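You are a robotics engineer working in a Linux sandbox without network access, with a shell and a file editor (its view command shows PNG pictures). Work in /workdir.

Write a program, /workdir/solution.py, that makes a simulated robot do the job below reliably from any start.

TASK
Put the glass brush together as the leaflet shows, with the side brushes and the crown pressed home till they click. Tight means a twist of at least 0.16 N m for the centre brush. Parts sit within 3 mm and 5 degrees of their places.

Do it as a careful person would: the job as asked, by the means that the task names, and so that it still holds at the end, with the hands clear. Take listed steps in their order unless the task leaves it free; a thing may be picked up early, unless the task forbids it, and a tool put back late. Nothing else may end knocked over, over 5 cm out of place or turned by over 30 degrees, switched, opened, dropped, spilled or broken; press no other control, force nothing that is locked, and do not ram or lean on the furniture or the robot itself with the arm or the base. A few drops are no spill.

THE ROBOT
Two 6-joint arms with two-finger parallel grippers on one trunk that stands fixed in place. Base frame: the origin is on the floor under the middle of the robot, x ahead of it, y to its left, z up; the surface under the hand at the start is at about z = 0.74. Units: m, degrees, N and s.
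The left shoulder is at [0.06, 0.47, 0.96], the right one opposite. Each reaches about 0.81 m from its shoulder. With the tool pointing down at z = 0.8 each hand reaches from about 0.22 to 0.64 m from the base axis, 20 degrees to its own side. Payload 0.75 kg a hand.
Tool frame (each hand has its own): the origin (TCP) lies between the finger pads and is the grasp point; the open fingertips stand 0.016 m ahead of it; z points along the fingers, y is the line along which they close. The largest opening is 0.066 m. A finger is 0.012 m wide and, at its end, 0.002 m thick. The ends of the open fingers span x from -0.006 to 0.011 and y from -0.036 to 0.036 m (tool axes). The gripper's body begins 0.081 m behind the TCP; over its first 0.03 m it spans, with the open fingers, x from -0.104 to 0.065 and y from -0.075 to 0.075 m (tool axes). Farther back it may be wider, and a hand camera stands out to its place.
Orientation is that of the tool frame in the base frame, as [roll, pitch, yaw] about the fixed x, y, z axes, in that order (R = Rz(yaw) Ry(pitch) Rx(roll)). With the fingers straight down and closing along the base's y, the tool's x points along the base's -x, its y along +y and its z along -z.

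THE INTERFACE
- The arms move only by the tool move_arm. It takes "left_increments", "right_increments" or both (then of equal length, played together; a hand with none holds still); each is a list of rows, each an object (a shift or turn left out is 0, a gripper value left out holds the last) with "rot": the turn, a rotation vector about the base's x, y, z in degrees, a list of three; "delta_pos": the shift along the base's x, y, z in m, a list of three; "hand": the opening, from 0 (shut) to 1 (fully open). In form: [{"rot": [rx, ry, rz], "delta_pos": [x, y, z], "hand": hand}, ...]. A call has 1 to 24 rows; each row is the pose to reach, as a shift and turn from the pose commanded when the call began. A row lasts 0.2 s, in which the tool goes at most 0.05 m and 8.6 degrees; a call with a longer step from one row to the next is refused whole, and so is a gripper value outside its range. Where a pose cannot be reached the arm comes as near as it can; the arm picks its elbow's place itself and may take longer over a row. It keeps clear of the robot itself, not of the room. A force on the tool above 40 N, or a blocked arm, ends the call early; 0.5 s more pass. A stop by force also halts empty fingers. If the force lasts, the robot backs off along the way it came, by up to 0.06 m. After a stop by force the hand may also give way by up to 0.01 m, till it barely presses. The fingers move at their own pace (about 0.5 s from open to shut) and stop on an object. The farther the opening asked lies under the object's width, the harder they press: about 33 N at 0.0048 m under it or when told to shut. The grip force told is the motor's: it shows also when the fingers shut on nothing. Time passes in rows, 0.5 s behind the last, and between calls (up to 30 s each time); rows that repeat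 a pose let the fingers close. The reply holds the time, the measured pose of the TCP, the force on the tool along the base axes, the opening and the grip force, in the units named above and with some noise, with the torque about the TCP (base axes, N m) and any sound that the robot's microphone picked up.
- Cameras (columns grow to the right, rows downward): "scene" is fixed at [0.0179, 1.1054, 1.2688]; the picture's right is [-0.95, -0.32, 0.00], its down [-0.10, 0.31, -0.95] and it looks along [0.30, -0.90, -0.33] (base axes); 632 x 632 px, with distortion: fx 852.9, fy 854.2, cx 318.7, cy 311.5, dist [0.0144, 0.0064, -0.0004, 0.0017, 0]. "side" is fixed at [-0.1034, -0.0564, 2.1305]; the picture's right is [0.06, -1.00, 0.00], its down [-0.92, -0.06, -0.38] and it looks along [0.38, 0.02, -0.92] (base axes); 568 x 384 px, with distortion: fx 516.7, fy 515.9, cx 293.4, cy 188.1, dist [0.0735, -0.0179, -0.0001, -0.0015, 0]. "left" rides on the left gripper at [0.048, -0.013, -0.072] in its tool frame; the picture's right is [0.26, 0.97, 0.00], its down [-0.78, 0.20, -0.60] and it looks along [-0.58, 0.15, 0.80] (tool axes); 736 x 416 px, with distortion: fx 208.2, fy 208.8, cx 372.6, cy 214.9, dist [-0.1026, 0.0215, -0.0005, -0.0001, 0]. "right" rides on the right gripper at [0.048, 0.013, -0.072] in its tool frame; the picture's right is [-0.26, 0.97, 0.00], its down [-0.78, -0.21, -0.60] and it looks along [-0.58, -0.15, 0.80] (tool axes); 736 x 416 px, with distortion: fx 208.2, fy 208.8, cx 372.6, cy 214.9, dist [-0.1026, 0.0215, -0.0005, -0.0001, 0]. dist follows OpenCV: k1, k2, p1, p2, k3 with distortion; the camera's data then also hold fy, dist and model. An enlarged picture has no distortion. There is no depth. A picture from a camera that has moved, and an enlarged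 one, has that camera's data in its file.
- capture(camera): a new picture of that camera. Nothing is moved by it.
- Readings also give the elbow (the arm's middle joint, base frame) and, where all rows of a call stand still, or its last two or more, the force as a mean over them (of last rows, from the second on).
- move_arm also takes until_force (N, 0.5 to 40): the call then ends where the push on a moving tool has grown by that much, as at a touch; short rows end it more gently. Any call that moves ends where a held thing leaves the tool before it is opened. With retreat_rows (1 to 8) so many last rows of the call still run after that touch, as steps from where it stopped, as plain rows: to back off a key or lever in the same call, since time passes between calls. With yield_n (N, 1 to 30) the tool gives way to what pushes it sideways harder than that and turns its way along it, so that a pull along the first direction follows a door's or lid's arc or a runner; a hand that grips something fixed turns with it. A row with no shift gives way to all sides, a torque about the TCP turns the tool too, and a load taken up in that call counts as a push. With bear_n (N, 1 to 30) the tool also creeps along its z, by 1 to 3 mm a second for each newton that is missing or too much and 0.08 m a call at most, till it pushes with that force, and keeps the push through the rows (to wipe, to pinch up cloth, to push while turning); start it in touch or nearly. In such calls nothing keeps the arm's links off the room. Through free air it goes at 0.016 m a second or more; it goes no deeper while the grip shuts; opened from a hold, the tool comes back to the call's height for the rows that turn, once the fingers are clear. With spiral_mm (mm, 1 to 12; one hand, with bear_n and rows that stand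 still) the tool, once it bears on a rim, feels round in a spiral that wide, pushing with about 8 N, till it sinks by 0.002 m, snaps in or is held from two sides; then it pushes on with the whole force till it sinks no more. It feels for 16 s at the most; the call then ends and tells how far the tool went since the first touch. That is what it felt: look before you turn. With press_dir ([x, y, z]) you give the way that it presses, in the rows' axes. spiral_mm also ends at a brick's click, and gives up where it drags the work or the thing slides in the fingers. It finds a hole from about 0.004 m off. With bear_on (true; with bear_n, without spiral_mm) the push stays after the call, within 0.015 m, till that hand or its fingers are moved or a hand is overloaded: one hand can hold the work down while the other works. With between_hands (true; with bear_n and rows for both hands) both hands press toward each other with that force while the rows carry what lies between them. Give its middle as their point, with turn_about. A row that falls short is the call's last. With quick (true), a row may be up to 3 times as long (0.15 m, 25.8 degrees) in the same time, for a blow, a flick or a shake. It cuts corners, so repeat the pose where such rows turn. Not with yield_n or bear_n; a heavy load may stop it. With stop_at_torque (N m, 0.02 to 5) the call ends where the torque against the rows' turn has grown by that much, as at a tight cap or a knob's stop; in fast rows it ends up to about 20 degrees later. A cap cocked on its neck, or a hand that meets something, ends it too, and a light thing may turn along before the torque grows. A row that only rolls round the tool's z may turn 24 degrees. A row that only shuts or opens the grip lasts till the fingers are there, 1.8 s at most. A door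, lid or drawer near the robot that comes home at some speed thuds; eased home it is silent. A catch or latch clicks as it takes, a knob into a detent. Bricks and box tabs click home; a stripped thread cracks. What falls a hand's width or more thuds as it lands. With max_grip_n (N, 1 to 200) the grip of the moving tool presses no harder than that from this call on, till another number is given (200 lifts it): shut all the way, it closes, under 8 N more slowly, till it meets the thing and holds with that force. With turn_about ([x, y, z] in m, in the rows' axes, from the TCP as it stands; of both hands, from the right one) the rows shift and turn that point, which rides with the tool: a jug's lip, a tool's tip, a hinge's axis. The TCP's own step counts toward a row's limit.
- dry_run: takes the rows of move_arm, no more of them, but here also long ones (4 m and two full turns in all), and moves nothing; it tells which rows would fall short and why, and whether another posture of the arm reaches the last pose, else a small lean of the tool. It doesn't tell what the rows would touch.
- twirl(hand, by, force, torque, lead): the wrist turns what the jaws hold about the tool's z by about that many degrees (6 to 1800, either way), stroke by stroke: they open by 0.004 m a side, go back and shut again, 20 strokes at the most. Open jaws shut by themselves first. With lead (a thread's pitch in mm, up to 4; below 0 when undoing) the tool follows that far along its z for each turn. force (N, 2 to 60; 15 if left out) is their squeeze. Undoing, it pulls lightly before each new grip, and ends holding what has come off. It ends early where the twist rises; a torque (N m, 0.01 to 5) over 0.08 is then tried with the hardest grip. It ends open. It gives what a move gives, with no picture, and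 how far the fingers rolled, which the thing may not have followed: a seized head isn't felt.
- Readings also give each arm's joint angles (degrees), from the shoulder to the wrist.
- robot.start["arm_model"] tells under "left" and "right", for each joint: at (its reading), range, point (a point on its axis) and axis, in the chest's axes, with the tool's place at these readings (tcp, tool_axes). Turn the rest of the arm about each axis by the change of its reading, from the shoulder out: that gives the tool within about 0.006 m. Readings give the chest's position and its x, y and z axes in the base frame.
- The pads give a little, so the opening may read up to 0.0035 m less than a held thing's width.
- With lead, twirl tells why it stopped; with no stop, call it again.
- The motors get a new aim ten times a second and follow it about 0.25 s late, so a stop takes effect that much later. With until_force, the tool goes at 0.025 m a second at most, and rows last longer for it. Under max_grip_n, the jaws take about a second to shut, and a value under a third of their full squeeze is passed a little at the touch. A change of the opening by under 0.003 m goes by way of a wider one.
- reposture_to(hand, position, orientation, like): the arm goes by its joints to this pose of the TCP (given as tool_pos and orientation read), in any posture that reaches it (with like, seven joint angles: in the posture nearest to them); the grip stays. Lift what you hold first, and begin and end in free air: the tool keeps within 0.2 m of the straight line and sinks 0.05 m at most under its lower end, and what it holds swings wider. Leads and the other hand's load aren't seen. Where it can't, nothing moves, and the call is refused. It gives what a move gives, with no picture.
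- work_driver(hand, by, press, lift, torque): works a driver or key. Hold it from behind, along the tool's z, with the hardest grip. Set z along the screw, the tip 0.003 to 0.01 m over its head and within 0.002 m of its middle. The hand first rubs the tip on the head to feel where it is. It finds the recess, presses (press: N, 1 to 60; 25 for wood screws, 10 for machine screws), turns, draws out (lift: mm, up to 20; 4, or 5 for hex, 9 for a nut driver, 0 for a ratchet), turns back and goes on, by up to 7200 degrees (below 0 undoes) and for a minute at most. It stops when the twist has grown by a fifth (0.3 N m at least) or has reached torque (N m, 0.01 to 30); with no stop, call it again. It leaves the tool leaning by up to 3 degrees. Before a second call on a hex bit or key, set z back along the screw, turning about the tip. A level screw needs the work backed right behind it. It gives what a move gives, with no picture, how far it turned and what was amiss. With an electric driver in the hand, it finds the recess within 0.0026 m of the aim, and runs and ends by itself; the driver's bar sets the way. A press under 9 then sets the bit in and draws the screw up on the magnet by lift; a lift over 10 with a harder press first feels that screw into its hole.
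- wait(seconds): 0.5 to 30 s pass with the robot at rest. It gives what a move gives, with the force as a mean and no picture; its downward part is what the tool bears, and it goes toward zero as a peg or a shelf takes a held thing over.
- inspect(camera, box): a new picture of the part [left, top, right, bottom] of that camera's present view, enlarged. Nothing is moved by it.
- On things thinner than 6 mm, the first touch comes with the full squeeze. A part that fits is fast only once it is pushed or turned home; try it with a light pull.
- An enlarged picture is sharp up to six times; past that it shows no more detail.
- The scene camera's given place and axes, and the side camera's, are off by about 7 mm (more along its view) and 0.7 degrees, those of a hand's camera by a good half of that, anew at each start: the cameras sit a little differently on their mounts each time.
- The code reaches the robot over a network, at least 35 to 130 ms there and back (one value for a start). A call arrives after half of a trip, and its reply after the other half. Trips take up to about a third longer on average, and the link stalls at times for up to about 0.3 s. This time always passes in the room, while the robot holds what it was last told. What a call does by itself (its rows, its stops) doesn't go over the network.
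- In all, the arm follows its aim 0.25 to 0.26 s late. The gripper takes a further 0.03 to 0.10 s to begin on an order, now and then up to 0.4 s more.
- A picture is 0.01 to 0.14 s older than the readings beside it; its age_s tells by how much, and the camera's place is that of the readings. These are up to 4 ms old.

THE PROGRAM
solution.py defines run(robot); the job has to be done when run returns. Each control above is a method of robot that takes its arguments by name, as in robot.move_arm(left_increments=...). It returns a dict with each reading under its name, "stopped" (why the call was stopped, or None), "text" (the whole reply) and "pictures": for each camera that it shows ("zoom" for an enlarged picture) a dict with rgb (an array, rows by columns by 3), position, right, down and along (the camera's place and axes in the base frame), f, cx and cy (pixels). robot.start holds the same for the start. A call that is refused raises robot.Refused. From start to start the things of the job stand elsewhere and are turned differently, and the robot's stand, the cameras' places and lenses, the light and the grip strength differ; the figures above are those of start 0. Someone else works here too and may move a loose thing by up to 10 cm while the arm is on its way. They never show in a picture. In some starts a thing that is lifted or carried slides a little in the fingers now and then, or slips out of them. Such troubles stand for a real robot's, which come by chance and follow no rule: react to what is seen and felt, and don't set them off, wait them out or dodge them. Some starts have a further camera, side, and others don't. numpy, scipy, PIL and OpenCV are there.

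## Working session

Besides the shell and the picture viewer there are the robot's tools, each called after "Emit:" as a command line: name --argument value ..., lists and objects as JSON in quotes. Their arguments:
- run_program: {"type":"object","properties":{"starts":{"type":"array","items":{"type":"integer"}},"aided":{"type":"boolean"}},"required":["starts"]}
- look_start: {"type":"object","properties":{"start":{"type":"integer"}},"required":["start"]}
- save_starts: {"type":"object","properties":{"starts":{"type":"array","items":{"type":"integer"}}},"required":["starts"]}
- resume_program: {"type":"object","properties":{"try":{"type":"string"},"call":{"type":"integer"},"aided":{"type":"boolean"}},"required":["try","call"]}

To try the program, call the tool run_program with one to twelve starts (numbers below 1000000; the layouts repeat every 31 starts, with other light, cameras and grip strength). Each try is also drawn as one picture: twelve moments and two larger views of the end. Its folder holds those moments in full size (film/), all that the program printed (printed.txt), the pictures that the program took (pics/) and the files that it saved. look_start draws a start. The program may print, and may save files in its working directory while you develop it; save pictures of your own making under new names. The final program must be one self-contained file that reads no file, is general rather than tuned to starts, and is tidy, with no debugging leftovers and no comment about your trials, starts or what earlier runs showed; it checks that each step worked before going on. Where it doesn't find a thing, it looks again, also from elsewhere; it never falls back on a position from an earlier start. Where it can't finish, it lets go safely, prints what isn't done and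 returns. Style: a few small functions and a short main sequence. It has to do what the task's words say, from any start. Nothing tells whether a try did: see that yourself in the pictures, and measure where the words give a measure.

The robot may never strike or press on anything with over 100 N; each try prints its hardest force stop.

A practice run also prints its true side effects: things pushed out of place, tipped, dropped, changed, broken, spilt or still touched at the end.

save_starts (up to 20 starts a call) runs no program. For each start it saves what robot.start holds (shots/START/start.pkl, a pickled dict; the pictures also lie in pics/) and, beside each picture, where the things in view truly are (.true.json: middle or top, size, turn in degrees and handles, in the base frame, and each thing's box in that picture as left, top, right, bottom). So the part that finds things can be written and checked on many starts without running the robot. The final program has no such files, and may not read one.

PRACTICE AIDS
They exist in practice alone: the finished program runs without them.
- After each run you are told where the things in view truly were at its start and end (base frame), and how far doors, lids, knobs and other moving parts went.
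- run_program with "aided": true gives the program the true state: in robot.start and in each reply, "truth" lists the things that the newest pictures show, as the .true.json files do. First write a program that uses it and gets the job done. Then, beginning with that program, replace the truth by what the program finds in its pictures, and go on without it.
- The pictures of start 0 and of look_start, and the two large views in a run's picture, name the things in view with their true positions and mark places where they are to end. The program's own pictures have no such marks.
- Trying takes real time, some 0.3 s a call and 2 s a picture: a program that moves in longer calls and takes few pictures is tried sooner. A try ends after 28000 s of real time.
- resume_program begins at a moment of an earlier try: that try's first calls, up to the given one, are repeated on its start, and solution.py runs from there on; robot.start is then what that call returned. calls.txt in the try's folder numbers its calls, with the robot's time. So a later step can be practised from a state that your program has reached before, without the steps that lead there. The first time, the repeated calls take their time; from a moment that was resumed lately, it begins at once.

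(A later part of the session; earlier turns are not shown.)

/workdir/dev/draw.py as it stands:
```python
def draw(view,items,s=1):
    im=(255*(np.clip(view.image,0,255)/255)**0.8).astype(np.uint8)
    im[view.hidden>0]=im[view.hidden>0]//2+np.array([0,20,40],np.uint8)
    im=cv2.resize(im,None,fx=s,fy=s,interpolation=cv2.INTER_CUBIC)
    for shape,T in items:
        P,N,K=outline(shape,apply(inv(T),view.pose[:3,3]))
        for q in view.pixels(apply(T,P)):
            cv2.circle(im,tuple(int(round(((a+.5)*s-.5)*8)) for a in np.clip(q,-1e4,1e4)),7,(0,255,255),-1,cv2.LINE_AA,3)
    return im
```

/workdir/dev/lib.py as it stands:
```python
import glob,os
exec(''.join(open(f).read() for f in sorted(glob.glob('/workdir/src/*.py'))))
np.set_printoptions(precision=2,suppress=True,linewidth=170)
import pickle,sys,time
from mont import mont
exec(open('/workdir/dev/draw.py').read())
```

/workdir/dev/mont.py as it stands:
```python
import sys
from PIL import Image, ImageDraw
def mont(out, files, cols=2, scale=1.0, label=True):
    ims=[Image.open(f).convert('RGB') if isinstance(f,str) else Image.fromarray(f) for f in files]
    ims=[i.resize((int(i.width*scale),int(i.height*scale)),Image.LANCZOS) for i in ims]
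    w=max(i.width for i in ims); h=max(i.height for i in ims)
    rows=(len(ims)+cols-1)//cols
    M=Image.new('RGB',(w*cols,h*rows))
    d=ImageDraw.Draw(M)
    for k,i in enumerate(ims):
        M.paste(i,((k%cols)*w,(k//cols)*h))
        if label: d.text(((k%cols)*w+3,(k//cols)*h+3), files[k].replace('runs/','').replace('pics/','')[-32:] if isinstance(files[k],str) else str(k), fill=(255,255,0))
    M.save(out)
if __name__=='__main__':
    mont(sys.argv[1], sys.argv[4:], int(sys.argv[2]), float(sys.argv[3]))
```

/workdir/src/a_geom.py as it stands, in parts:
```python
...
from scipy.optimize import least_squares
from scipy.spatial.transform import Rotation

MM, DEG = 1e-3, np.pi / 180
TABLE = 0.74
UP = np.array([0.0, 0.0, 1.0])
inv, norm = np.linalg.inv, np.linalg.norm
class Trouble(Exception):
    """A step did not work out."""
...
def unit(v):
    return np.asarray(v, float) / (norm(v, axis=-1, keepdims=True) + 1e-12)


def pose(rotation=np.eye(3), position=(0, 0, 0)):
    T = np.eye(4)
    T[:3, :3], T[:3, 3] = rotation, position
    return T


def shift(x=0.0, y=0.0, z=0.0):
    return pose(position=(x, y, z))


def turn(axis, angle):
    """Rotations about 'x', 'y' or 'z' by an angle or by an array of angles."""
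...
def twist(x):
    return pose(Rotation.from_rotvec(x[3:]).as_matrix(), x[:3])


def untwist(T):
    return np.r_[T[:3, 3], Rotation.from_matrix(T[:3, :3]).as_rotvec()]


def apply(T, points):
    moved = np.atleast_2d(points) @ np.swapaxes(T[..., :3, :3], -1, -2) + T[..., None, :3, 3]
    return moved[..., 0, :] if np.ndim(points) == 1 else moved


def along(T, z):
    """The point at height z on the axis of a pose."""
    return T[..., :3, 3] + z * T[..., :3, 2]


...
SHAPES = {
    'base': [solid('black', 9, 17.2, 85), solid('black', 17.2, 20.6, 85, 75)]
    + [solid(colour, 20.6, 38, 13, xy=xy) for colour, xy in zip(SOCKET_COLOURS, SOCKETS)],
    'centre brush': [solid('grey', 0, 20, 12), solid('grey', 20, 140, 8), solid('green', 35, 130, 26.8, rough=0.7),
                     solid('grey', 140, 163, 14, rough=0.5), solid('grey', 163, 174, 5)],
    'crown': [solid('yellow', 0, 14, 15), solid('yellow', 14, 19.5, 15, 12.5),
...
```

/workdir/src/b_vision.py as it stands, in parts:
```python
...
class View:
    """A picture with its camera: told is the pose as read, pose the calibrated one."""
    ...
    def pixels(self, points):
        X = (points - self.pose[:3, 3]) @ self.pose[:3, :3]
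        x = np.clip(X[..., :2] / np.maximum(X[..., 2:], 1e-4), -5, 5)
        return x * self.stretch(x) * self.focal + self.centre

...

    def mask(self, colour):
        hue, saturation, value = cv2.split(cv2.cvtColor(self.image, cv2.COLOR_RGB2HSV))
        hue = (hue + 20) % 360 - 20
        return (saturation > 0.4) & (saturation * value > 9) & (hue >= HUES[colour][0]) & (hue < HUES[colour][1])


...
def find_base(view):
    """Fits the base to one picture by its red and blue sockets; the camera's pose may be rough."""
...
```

```bash
cd /workdir; cat > src/c_arm.py <<'E'


# ---------------------------------------------------------------- the arms

UPPER_ARM, FOREARM, HAND = np.array([0.06, 0.3]), 0.3, 0.1997
LIMITS = np.array([[-120, -85, 24, -160, 14, -165], [120, 64, 160, 160, 118, 165]]) * DEG
OPEN = 66 * MM


def chain(q):
    """The shoulder's, the elbow's and the tool's frames at joint angles q, from the shoulder."""
    shoulder = turn('z', q[..., 0]) @ turn('y', q[..., 1])
    elbow = shoulder @ shift(UPPER_ARM[0], 0, UPPER_ARM[1]) @ turn('y', q[..., 2])
    wrist = elbow @ shift(z=FOREARM) @ turn('z', q[..., 3]) @ turn('y', q[..., 4]) @ turn('z', q[..., 5])
    return shoulder, elbow, wrist @ shift(z=HAND)


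def joints(T):
    """The joint angles for tool poses given from the shoulder, with elbow up and wrist bent forward."""
    x, y, z = np.moveaxis(along(T, -HAND), -1, 0)
    upper, crank = norm(UPPER_ARM), np.arctan2(*UPPER_ARM)
    bend = np.arccos(np.clip((x * x + y * y + z * z - upper ** 2 - FOREARM ** 2) / (2 * upper * FOREARM), -1, 1))
    lift = np.arctan2(np.hypot(x, y), z) - np.arctan2(FOREARM * np.sin(bend), upper + FOREARM * np.cos(bend))
    R = turn('y', -lift - bend) @ turn('z', -np.arctan2(y, x)) @ T
    return np.stack([np.arctan2(y, x), lift - crank, bend + crank, np.arctan2(R[..., 1, 2], R[..., 0, 2]),
                     np.arccos(np.clip(R[..., 2, 2], -1, 1)), np.arctan2(R[..., 2, 1], -R[..., 2, 0])], -1)


def leeway(q):
    """How far the joints are from their nearest limit."""
    return np.minimum(q - LIMITS[0], LIMITS[1] - q).min(-1)


def lead(q, lean):
    """How far the command must lead the joints against their friction and their sag."""
    reach = norm(along(chain(q)[2], -0.12)[:2])
    friction = np.array([0.2, 0.12 + 2.2 * reach, 0.5, 0.28, 0.31, 0.34])
    return (lean * friction - np.array([0, 3.1 * reach, 0.3, 0, 0, 0])) * DEG


def finger_balls(gap):
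    """Balls (x, y, z, radius) that cover the two fingers, in the tool's frame."""
    balls = []
    for side, z in itertools.product((-1, 1), (14.5, 8, 1, -7, -16, -26, -37, -49, -63)):
        k = min((16 - z) / 63, 1)
        r = 1.3 + 9 * k
        y = side * (gap / MM / 2 + 5 * k + r)
        balls += [(x, y, z, r) for x in np.linspace(r - 4 - 26 * k, 8 + 19 * k - r, 3)]
    return np.array(balls) * MM


PALM_BALLS = np.array([(x, y, -88, 17) for x in (-13, 13) for y in range(-60, 61, 20)]
                      + [(58, -8, -81, 19), (58, 8, -81, 19), (35, 0, -90, 16), (-48, 0, -112, 25), (-88, 0, -117, 32),
                         (0, -22, -120, 30), (0, 22, -120, 30), (0, 0, -160, 38), (0, 0, -200, 40)]) * MM


class Arm:
    """One arm: its calibrated kinematics, its state and its plain motions."""

    def __init__(self, robot, side):
        self.robot, self.side = robot, side
        self.shoulder = shift(*np.round(robot.start['chest position'], 3)) @ shift(0.06, 0.47 if side == 'left' else -0.47)
        self.reading = robot.start
        self.camera = View(robot.start['pictures'][side])
        self.told_eye = inv(self.told_tool) @ self.camera.told
        self.adjust(np.zeros(18))
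        self.lean, self.gap, self.held, self.grasp = np.zeros(6), OPEN, None, None
        self.aim = self.q + lead(self.q, self.lean)

    def adjust(self, errors):
        """Takes on the errors of the joints' zeros, of the arm's mount and of the camera's mount."""
        self.zeros = errors[:6]
        self.mount, self.eye = self.shoulder @ twist(errors[6:12]), self.told_eye @ twist(errors[12:])

    def read(self, name):
        return np.array(self.reading[f'{self.side}_{name}'])

    @property
    def told_tool(self):
        return pose(Rotation.from_euler('xyz', self.read('orientation') * DEG).as_matrix(), self.read('tool_pos'))

    @property
    def q(self):
        return joints(inv(self.shoulder) @ self.told_tool)

    def tool(self, q=None):
        return self.mount @ chain((self.q if q is None else q) + self.zeros)[2]

    def solve(self, T):
        return joints(inv(self.mount) @ T) - self.zeros

    def camera_pose(self, told):
        return self.tool(joints(inv(self.shoulder) @ told @ inv(self.told_eye))) @ self.eye

    def balls(self, q, gap=None, load=None):
        """Balls that cover the arm, its hand and a load: their middles at joint angles q, and radii."""
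        shoulder, elbow, tool = (self.mount @ T for T in chain(q + self.zeros))
        groups = [(tool, finger_balls(self.gap if gap is None else gap)), (tool, PALM_BALLS),
                  (elbow, np.array([(0, 0, z, 0.04) for z in np.linspace(0, 0.25, 6)])),
                  (shoulder, np.array([(0, 0, z, 0.05) for z in np.linspace(0.1, 0.3, 4)]))]
        groups += [(tool, load)] * (load is not None)
        return np.concatenate([apply(T, b[:, :3]) for T, b in groups], -2), np.concatenate([b[:, 3] for _, b in groups])

    def call(self, control, **options):
        self.reading = getattr(self.robot, control)(**options)
        return self.reading

    def command(self, aims, rest=0, **options):
        """Plays commanded joint angles as rows, in as many calls as it takes; tells why it stopped."""
        dense = [self.aim]
        for aim in aims:
            start, a, b = dense[-1], chain(dense[-1])[2], chain(aim)[2]
            step = untwist(inv(a) @ b)
            dense += list(np.linspace(start, aim, 2 + int(max(norm(step[:3]) / 0.04, norm(step[3:]) / (7.5 * DEG))))[1:])
        dense = dense[1:] + dense[-1:] * rest
        for k in range(0, len(dense), 24):
            start = chain(self.aim)[2]
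            rows = [dict(delta_pos=(T - start)[:3, 3].tolist(), rot=(untwist(T @ inv(start))[3:] / DEG).tolist(),
                         hand=self.gap / OPEN) for T in chain(np.array(dense[k:k + 24]))[2]]
            self.call('move_arm', **{f'{self.side}_increments': rows}, **options)
            self.aim = dense[k:k + 24][-1]
            if self.reading['stopped']:
                self.lean = np.zeros(6)
                self.aim = self.q + lead(self.q, self.lean)
                return self.reading['stopped']

    def drive(self, path, rest=0, **options):
        """Takes the joints along a path, leading each by its friction in the way that it turns."""
        aims, start, last = [], self.q, self.q
        before = self.lean
        for q in path:
            self.lean = np.clip(self.lean + (q - last) / (0.03 * DEG), -1, 1)
            aims.append(q + lead(q, self.lean))
            last = q
        stopped = self.command(aims, rest, **options)
        moved = (self.q - start) * self.lean > 0.05 * DEG
        self.aim = np.where(moved, self.q + lead(self.q, self.lean), self.aim)
        return stopped

    def grip(self, gap, force=200):
        """Sets the fingers' opening and returns the opening that they came to."""
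        self.gap = min(gap, OPEN)
        self.command([self.aim], rest=2, max_grip_n=force)
        return float(self.read('width'))
E
cat > src/d_cell.py <<'E'


# ---------------------------------------------------------------- the room, paths and looks

class Thing:
    def __init__(self, name, place):
        self.name, self.shape, self.pose, self.mounted = name, SHAPES[name], place, False
        self.length = max(size[3] for _, size in self.shape)
        self.radius = max(norm(size[:2]) + size[4:6].max() for _, size in self.shape)

    def middle(self):
        return along(self.pose, self.length / 2)

    def balls(self):
        """Small balls on the thing's skin, in its own frame."""
        rings = [(x, y, z, max(r0, r1)) for _, (x, y, z0, z1, r0, r1, _, _) in self.shape
                 for z in np.linspace(z0, z1, 2 + int((z1 - z0) / 0.03))]
        return np.array([(x + r * np.cos(a), y + r * np.sin(a), z, 0) for x, y, z, r in rings
                         for a in np.linspace(0, 2 * np.pi, 2 + int(r / 0.003), endpoint=False)])

    def distance(self, points, place=None):
        """How far points lie from the thing (roughly, where they are far from it)."""
        local = apply(inv(self.pose if place is None else place), points)
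        far = np.maximum(norm(local[..., :2], axis=-1) - self.radius, abs(local[..., 2] - self.length / 2) - self.length / 2)
        near = far < 0.08
        p, (x, y, z0, z1, r0, r1, bore, _) = local[near][:, None], np.array([size for _, size in self.shape]).T
        r = np.hypot(p[..., 0] - x, p[..., 1] - y)
        radial = np.maximum(r - np.maximum(r0, r1), np.where(bore > 0, bore - r, -1))
        axial = np.maximum(z0 - p[..., 2], p[..., 2] - z1)
        inside = np.minimum(np.maximum(radial, axial), 0)
        far[near] = (np.hypot(np.maximum(radial, 0), np.maximum(axial, 0)) + inside).min(-1)
        return far


def between(a, b, step=5 * DEG):
    """Evenly spaced joint angles from a (left out) to b."""
    d = abs(b - a)
    return np.linspace(a, b, 2 + int(max(d[:3].sum() * 1.2, norm(d)) / step))[1:]


def frames(forward, side):
    """Rotations whose z points forward and whose y lies towards the side."""
    x = unit(np.cross(side, forward))
    T = np.zeros(x.shape[:-1] + (4, 4)) + np.eye(4)
    T[..., :3, 0], T[..., :3, 1], T[..., :3, 2] = x, np.cross(unit(forward), x), unit(forward)
    return T


class Cell:
    """The two arms and all that is known of the things around them."""

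    def __init__(self, robot):
        self.robot, self.random = robot, np.random.default_rng(0)
        self.arms = [Arm(robot, 'left'), Arm(robot, 'right')]
        self.things, self.floor, self.wall = [], TABLE + 0.2, 0.58

    def other(self, arm):
        return self.arms[arm is self.arms[0]]

    def load(self, arm):
        if arm.held:
            balls = arm.held.balls()
            return np.c_[apply(arm.grasp, balls[:, :3]), balls[:, 3]]

    def room(self, points):
        """How far points lie from the table, the robot's stand and the leaflet leaning behind the work."""
        x, y, z = np.moveaxis(points, -1, 0)
        stand = np.minimum(np.maximum(x - 0.2, z - 0.85), np.maximum(np.hypot(x - 0.06, abs(y) - 0.47) - 0.09, z - 0.98))
        leaflet = np.maximum(0.85 * (self.wall - x) + 0.53 * (z - TABLE), z - 1.02)
        return np.minimum(np.minimum(z - self.floor, stand), leaflet)

    def clearance(self, arm, q, gap=None, load=None, ignore=(), alone=False):
        """How near the arm and its load come to anything, at each of these joint angles."""
        points, radii = arm.balls(q, gap, load)
        free, other = self.room(points), self.other(arm)
        for thing in self.things:
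            if thing not in ignore and thing is not arm.held:
                free = np.minimum(free, thing.distance(points))
        if not alone:
            theirs, sizes = other.balls(other.q)
            near = ((points > theirs.min(0) - 0.15) & (points < theirs.max(0) + 0.15)).all(-1)
            free[near] = np.minimum(free[near], (cdist(points[near], theirs) - sizes).min(-1, initial=1))
        return (free - radii).min(-1)

    def path(self, arm, goal, margin=25 * MM):
        """A free way for the joints, straight or by way of postures in between."""
        start, load = arm.q, self.load(arm)
        ends = self.clearance(arm, np.array([start, goal]), load=load) - 2 * MM

        def free(a, b):
            way = between(a, b, 3 * DEG)
            gone = [norm(way - end, axis=1) for end in (start, goal)]
            need = np.minimum(margin, np.minimum(ends[0] + 0.02 * gone[0], ends[1] + 0.02 * gone[1]))
            return all((self.clearance(arm, way[k], load=load) > need[k]).all() for k in np.s_[2::4, :])

        if free(start, goal):
            return between(start, goal)
        mix = self.random.uniform(0, 1, (400, 1)).round() * 0.8 + self.random.uniform(0, 0.2, (400, 6))
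        mix[::2] = self.random.uniform(0, 1, (200, 1))
        vias = start + mix * (goal - start) + self.random.normal(0, 1, (400, 6)) * self.random.uniform(0.05, 0.7, (400, 1))
        vias = vias[leeway(vias) > 0]
        vias = vias[self.clearance(arm, vias, load=load) > margin]
        trees = [[], []]
        for via in vias[np.argsort(norm(vias - start, axis=1) + norm(vias - goal, axis=1))][:120]:
            for k, end in enumerate((start, goal)):
                if free(end, via):
                    trees[k].append(via)
                    for link in trees[1 - k][::-1][:4]:
                        if free(via, link):
                            corners = [start] + [via, link][::1 - 2 * k] + [goal]
                            return np.vstack([between(a, b) for a, b in zip(corners, corners[1:])])
        raise Trouble(f'no free way for the {arm.side} arm')

    def travel(self, arm, goal, rest=1):
        if arm.drive(self.path(arm, goal), rest):
            raise Trouble(f'the {arm.side} arm was stopped on its way')
        if arm.held:
            arm.held.pose = arm.tool() @ arm.grasp

    def viewpoints(self, arm, target, distance, count=3000):
        """Free postures in which the hand's camera looks past the fingers at a point."""
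        forward = unit(self.random.normal(0, 1, (count, 3)) - 0.6 * UP)
        T = frames(unit(forward + self.random.normal(0, 0.04, (count, 3))), self.random.normal(0, 1, (count, 3)))
        T[:, :3, 3] = target - forward * self.random.uniform(*distance, (count, 1)) - T[:, :3, :3] @ arm.eye[:3, 3]
        q = arm.solve(T)
        q = q[(leeway(q) > 3 * DEG) & (forward[:, 2] < 0)][:400]
        return q[self.clearance(arm, q, load=self.load(arm)) > 30 * MM]

    def snap(self, arm, target=None, radius=None):
        """A picture from the hand's camera, enlarged around a target if one is given."""
        if target is None:
            picture = self.robot.capture(camera=arm.side)['pictures'][arm.side]
        else:
            arm.camera.pose = arm.tool() @ arm.eye
            corners = arm.camera.pixels(target + radius * unit(self.random.normal(0, 1, (300, 3))))
            low = np.clip(corners.min(0), 0, arm.camera.size - 60)
            high = np.clip(corners.max(0), low + 60, arm.camera.size)
            picture = self.robot.inspect(camera=arm.side, box=[int(v) for v in (*low, *high)])['pictures']['zoom']
        view = View(picture)
        view.pose = arm.camera_pose(view.told)
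        for each in self.arms:
            points, radii = each.balls(each.q)
            fingers = np.split(np.arange(len(finger_balls(0))), 2)
            for group in fingers + [[k] for k in range(fingers[1][-1] + 1, len(points))] * (each is not arm):
                view.hide(points[group], radii[group])
        return view


def calibrate(cell, base):
    """Looks at the base from many postures and fits both arms' errors and the base's place to that."""
    sights = []
    for arm in cell.arms:
        visited, seen = [], 0
        for _ in range(16):
            options = cell.viewpoints(arm, base.middle(), (0.24, 0.42))
            options = options[arm.tool(options)[:, 2, 2] < -0.5]
            novelty = cdist(options * (2, 2, 2, 1.5, 1.5, 0.7), np.array(visited or [arm.q]) * (2, 2, 2, 1.5, 1.5, 0.7)).min(1)
            visited.append(options[np.argmax(novelty - 0.25 * norm(options - arm.q, axis=1))])
            cell.travel(arm, visited[-1], rest=3)
            view = cell.snap(arm, base.middle(), 0.14)
            if not seen:
                arm.told_eye = inv(arm.told_tool) @ view.told
            fit = find_base(view)
            if fit:
                sights.append((arm, view.told, inv(view.pose) @ fit.pose))
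                seen += 1
            if seen == 9:
                break
        else:
            raise Trouble('the base is not seen well enough')
        cell.travel(arm, rest_posture(arm))
    spread = np.tile(np.r_[[1 * DEG] * 3, [3 * DEG] * 3, [5 * MM] * 3, [0.4 * DEG] * 3, [4 * MM] * 3, [0.4 * DEG] * 3], 2)
    rough, noise = base.pose, np.array([0.4 * MM, 0.4 * MM, 0.6 * MM, 0.1 * DEG, 0.1 * DEG, 0.1 * DEG])

    def misfit(x):
        for arm, errors in zip(cell.arms, np.split(x[:36] * spread, 2)):
            arm.adjust(errors)
        base.pose = rough @ shift(*x[36:38] * MM) @ turn('z', x[38] * DEG)
        gaps = [inv(arm.camera_pose(told) @ seen) @ base.pose for arm, told, seen in sights]
        return np.r_[np.ravel([untwist(T @ turn('z', np.pi * (T[0, 0] < 0))) / noise for T in gaps]), x[:36]]

    x = least_squares(misfit, least_squares(misfit, np.zeros(39)).x, loss='soft_l1', f_scale=2).x
    left = misfit(x)[:-36]
    DEBUG('calib', np.sqrt((left.reshape(-1, 6) ** 2).mean(0)), base.pose[:2, 3] * 1000)
    if np.median(abs(left)) > 2:
        raise Trouble('the arms could not be calibrated')
    return x[:36] * spread


def rest_posture(arm):
    return np.array([np.sign(arm.shoulder[1, 3]) * -15, -25, 105, 0, 85, 0]) * DEG
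E
python3 - <<'E'
s=open('/workdir/src/a_geom.py').read()
s=s.replace("from scipy.spatial.transform","from scipy.spatial.distance import cdist\nfrom scipy.spatial.transform")
open('/workdir/src/a_geom.py','w').write(s)
s=open('/workdir/src/b_vision.py').read()
s=s.replace('''    def mask(self, colour):''','''    def hide(self, middles, radii):
        """Marks what these balls, and all between them, cover."""
        corners = np.array(list(itertools.product((-0.75, 0.75), repeat=3))) @ self.pose[:3, :3].T
        points = (middles[:, None] + (radii[:, None, None] + 1 * MM) * corners).reshape(-1, 3)
        points = points[(points - self.pose[:3, 3]) @ self.pose[:3, 2] > 8 * MM]
        if len(points):
            cv2.fillConvexPoly(self.hidden, cv2.convexHull(np.clip(self.pixels(points), -9e3, 9e3).astype(np.int32)), 1)

    def mask(self, colour):''')
open('/workdir/src/b_vision.py','w').write(s)
E
cat > dev/debug.py <<'E'


# ---- development helpers
import pickle, time, traceback
np.set_printoptions(precision=1, suppress=True, linewidth=170)
LOG = []
def DEBUG(*a):
    print(*a)
def SAVE():
    pickle.dump(LOG, open('log.pkl', 'wb'))
def truth_of(robot, name, reply=None):
    return [t for t in (reply or robot.start).get('truth', []) if t['name'] == name]
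def keep(view, tag, **kw):
    LOG.append(dict(tag=tag, image=np.clip(view.image, 0, 255).astype(np.uint8), hidden=np.packbits(view.hidden), pose=view.pose, told=view.told, focal=view.focal, centre=view.centre, lens=view.lens, **kw))
E
cat >> dev/lib.py <<'E'
exec(open('/workdir/dev/debug.py').read())
np.set_printoptions(precision=2,suppress=True,linewidth=170)
def unkeep(l):
    v=View.__new__(View); v.image=l['image'].astype(np.float32); v.size=np.array(v.image.shape[1::-1])
    v.hidden=np.unpackbits(l['hidden'])[:v.size.prod()].reshape(v.image.shape[:2]).copy()
    for k in ('pose','told','focal','centre','lens'): setattr(v,k,l[k])
    return v
E
cat > dev/build.sh <<'E'
#!/bin/bash
cd /workdir; cat src/*.py dev/debug.py "$@" > solution.py; python3 -c "import ast;ast.parse(open('solution.py').read())"
E
chmod +x dev/build.sh
cat > dev/x1.py <<'E'
def run(robot):
    try:
        cell=Cell(robot); L,R=cell.arms
        t=truth_of(robot,'brush base')[0]
        base=Thing('base',shift(*t['centre'][:2],TABLE)@turn('z',(t['yaw']+45)*DEG)); cell.things.append(base)
        t0=time.process_time()
        for arm in cell.arms: cell.travel(arm,rest_posture(arm))
        err=calibrate(cell,base)
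        print('t',R.reading['t'],'cpu',time.process_time()-t0)
        pickle.dump(dict(err=err,eyes=[a.told_eye for a in cell.arms],base=base.pose),open('cal.pkl','wb'))
        print(list(robot.capture(camera='left').keys()))
        # photograph the left hand with the right camera
        T=frames(np.array([0.3,-1,0.]),np.array([1.,0,0])); T[:3,3]=(0.36,0.0,1.08)
        cell.travel(L,L.solve(T))
        for roll,gap in ((0,OPEN),(90,OPEN),(90,0.018),(180,0.018),(-90,0.018),(0,0.0)):
            cell.travel(L,L.solve(T@turn('z',(roll-45)*DEG))); L.grip(gap)
            if roll==0 and gap==OPEN:
                pass
            tgt=along(L.tool(),-0.06)
            o=cell.viewpoints(R,tgt,(0.25,0.35),20000); To=R.tool(o)@R.eye
            d=apply(inv(L.tool()),To[:,:3,3]); d=unit(d-[0,0,-0.06])
            want=np.maximum(abs(d[:,0]),abs(d[:,1]))
            cell.travel(R,o[np.argmax(want-0.02*norm(o-R.q,axis=1))],rest=3)
            v=cell.snap(R,tgt,0.11); keep(v,'hand',tool=L.tool(),gap=L.read('width'))
            v=cell.snap(R,L.tool()[:3,3],0.04); keep(v,'tip',tool=L.tool(),gap=L.read('width'))
            v=cell.snap(L); keep(v,'own',tool=L.tool(),gap=L.read('width'))
            cell.travel(R,rest_posture(R))
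    except Exception: traceback.print_exc()
    SAVE()
E
dev/build.sh dev/x1.py
```

```text
(no output)
```

Emit:
run_program --starts '[0]' --aided true

```text
start 0: the program ran to its end; ended at 10 s after 2 calls; force stops 0; side effects: none; picture: runs/007_start0/film.png
truly, at the start (base frame, m): brush base middle [0.444, -0.076, 0.763], turned -86.0 degrees; guide ring middle [0.478, -0.444, 0.754], turned 84.0 degrees; centre brush middle [0.563, -0.223, 0.827], turned 56.0 degrees; crown brush middle [0.352, -0.223, 0.767], turned 101.0 degrees; side brush middle [0.363, 0.31, 0.819], turned -31.0 degrees; side brush middle [0.526, 0.063, 0.819], turned -153.0 degrees; side brush middle [0.341, 0.023, 0.763], turned 79.0 degrees; side brush middle [0.411, 0.2, 0.771], turned 98.0 degrees; side brush board middle [0.433, 0.185, 0.753], turned -92.0 degrees; centre brush board middle [0.435, -0.34, 0.752], turned -90.0 degrees
truly, at the end (base frame, m): brush base middle [0.444, -0.076, 0.763], turned -86.0 degrees; guide ring middle [0.478, -0.444, 0.754], turned 84.0 degrees; centre brush middle [0.563, -0.223, 0.827], turned 56.0 degrees; crown brush middle [0.352, -0.223, 0.767], turned 101.0 degrees; side brush middle [0.363, 0.31, 0.819], turned -31.0 degrees; side brush middle [0.526, 0.063, 0.819], turned -153.0 degrees; side brush middle [0.341, 0.023, 0.763], turned 79.0 degrees; side brush middle [0.411, 0.2, 0.771], turned 98.0 degrees; centre brush board middle [0.435, -0.34, 0.752], turned -90.0 degrees; side brush board middle [0.433, 0.185, 0.753], turned -92.0 degrees
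Traceback (most recent call last):
  File "solution.py", line 663, in run
    err=calibrate(cell,base)
  File "solution.py", line 608, in calibrate
    visited.append(options[np.argmax(novelty - 0.25 * norm(options - arm.q, axis=1))])
                           ~~~~~~~~~^^^^^^^^^^^^^^^^^^^^^^^^^^^^^^^^^^^^^^^^^^^^^^^^
ValueError: attempt to get argmax of an empty sequence
```

```bash
cd /workdir; cat > dev/t4.py <<'E'
from lib import *
class R: start=pickle.load(open('shots/0/start.pkl','rb'))
cell=Cell(R); L,Rr=cell.arms
base=Thing('base',shift(0.444,-0.076,TABLE)); cell.things.append(base)
for arm in cell.arms:
    print(arm.q/DEG, arm.read('joint angles'), cell.clearance(arm,arm.q[None]), cell.clearance(arm,rest_posture(arm)[None]), arm.tool(rest_posture(arm))[:3,3])
    p,r=arm.balls(arm.q); print((cell.room(p)-r).round(3)[-14:])
    t=time.time(); o=cell.viewpoints(arm,base.middle(),(0.24,0.42)); print(len(o),time.time()-t)
E
python3 dev/t4.py
```

```text
[-41.07   9.29  79.87   0.04  91.41 -41.07] [41.1  9.4  0.  79.6  0.  91.6 41. ] [0.03] [0.02] [0.33 0.4  1.12]
[0.2  0.2  0.23 0.27 0.23 0.23 0.23 0.23 0.23 0.23 0.03 0.09 0.16 0.23]
0 0.030164241790771484
[50.48  8.94 83.36  0.13 88.33 50.37] [50.5  9.1  0.  83.2  0.2 88.4 50.3] [0.03] [0.02] [ 0.33 -0.4   1.12]
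[0.18 0.18 0.22 0.26 0.23 0.23 0.22 0.22 0.22 0.23 0.03 0.1  0.16 0.23]
0 0.008686304092407227
```

```bash
cd /workdir; sed -i 's/np.linspace(0.1, 0.3, 4)/np.linspace(0.2, 0.3, 3)/' src/c_arm.py; python3 dev/t4.py; dev/build.sh dev/x1.py
```

```text
[-41.07   9.29  79.87   0.04  91.41 -41.07] [41.1  9.4  0.  79.6  0.  91.6 41. ] [0.09] [0.11] [0.33 0.4  1.12]
[0.2  0.2  0.2  0.23 0.27 0.23 0.23 0.23 0.23 0.23 0.23 0.13 0.18 0.23]
40 0.03755354881286621
[50.48  8.94 83.36  0.13 88.33 50.37] [50.5  9.1  0.  83.2  0.2 88.4 50.3] [0.08] [0.11] [ 0.33 -0.4   1.12]
[0.18 0.18 0.18 0.22 0.26 0.23 0.23 0.22 0.22 0.22 0.23 0.13 0.18 0.23]
67 0.011836528778076172
```

Emit:
run_program --starts '[0]' --aided true

```text
start 0: the program ran to its end; ended at 358 s after 123 calls; force stops 0; side effects: none; picture: runs/008_start0/film.png
truly, at the start (base frame, m): brush base middle [0.444, -0.076, 0.763], turned -86.0 degrees; guide ring middle [0.478, -0.444, 0.754], turned 84.0 degrees; centre brush middle [0.563, -0.223, 0.827], turned 56.0 degrees; crown brush middle [0.352, -0.223, 0.767], turned 101.0 degrees; side brush middle [0.363, 0.31, 0.819], turned -31.0 degrees; side brush middle [0.526, 0.063, 0.819], turned -153.0 degrees; side brush middle [0.341, 0.023, 0.763], turned 79.0 degrees; side brush middle [0.411, 0.2, 0.771], turned 98.0 degrees; side brush board middle [0.433, 0.185, 0.753], turned -92.0 degrees; centre brush board middle [0.435, -0.34, 0.752], turned -90.0 degrees
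truly, at the end (base frame, m): brush base middle [0.444, -0.076, 0.763], turned -86.0 degrees; guide ring middle [0.478, -0.444, 0.754], turned 84.0 degrees; centre brush middle [0.563, -0.223, 0.827], turned 56.0 degrees; crown brush middle [0.352, -0.223, 0.767], turned 101.0 degrees; side brush middle [0.363, 0.31, 0.819], turned -31.0 degrees; side brush middle [0.526, 0.063, 0.819], turned -153.0 degrees; side brush middle [0.341, 0.023, 0.763], turned 79.0 degrees; side brush middle [0.411, 0.2, 0.771], turned 98.0 degrees; centre brush board middle [0.435, -0.34, 0.752], turned -90.0 degrees; side brush board middle [0.433, 0.185, 0.753], turned -92.0 degrees
calib [0.5 0.7 0.5 0.6 0.5 0.3] [445.6 -76.9]
t 186.0 cpu 4.7805550320000005
['stopped', 'text', 'taken', 'truth', 'pictures']
```

```bash
cd /workdir; cat > dev/t5.py <<'E'
from lib import *
ims=[];own=[];tips=[]
for l in pickle.load(open('runs/008_start0/log.pkl','rb')):
    v=unkeep(l); 
    if l['tag']=='own': own.append(draw(v,[])); continue
    im=(255*(np.clip(v.image,0,255)/255)**0.5).astype(np.uint8)
    B=np.vstack([finger_balls(float(l['gap'])),PALM_BALLS]); P=apply(l['tool'],B[:,:3]); d=apply(inv(v.pose),P)[:,2]
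    for q,r in zip(v.pixels(P),B[:,3]/d*v.focal[0]): cv2.circle(im,tuple(int(a) for a in q),int(r),(0,255,255),1)
    (ims if l['tag']=='hand' else tips).append(im)
mont('/tmp/a.png',ims,2); mont('/tmp/b.png',tips,2); mont('/tmp/c.png',own,2,0.7)
E
python3 dev/t5.py
```

```text
(no output)
```

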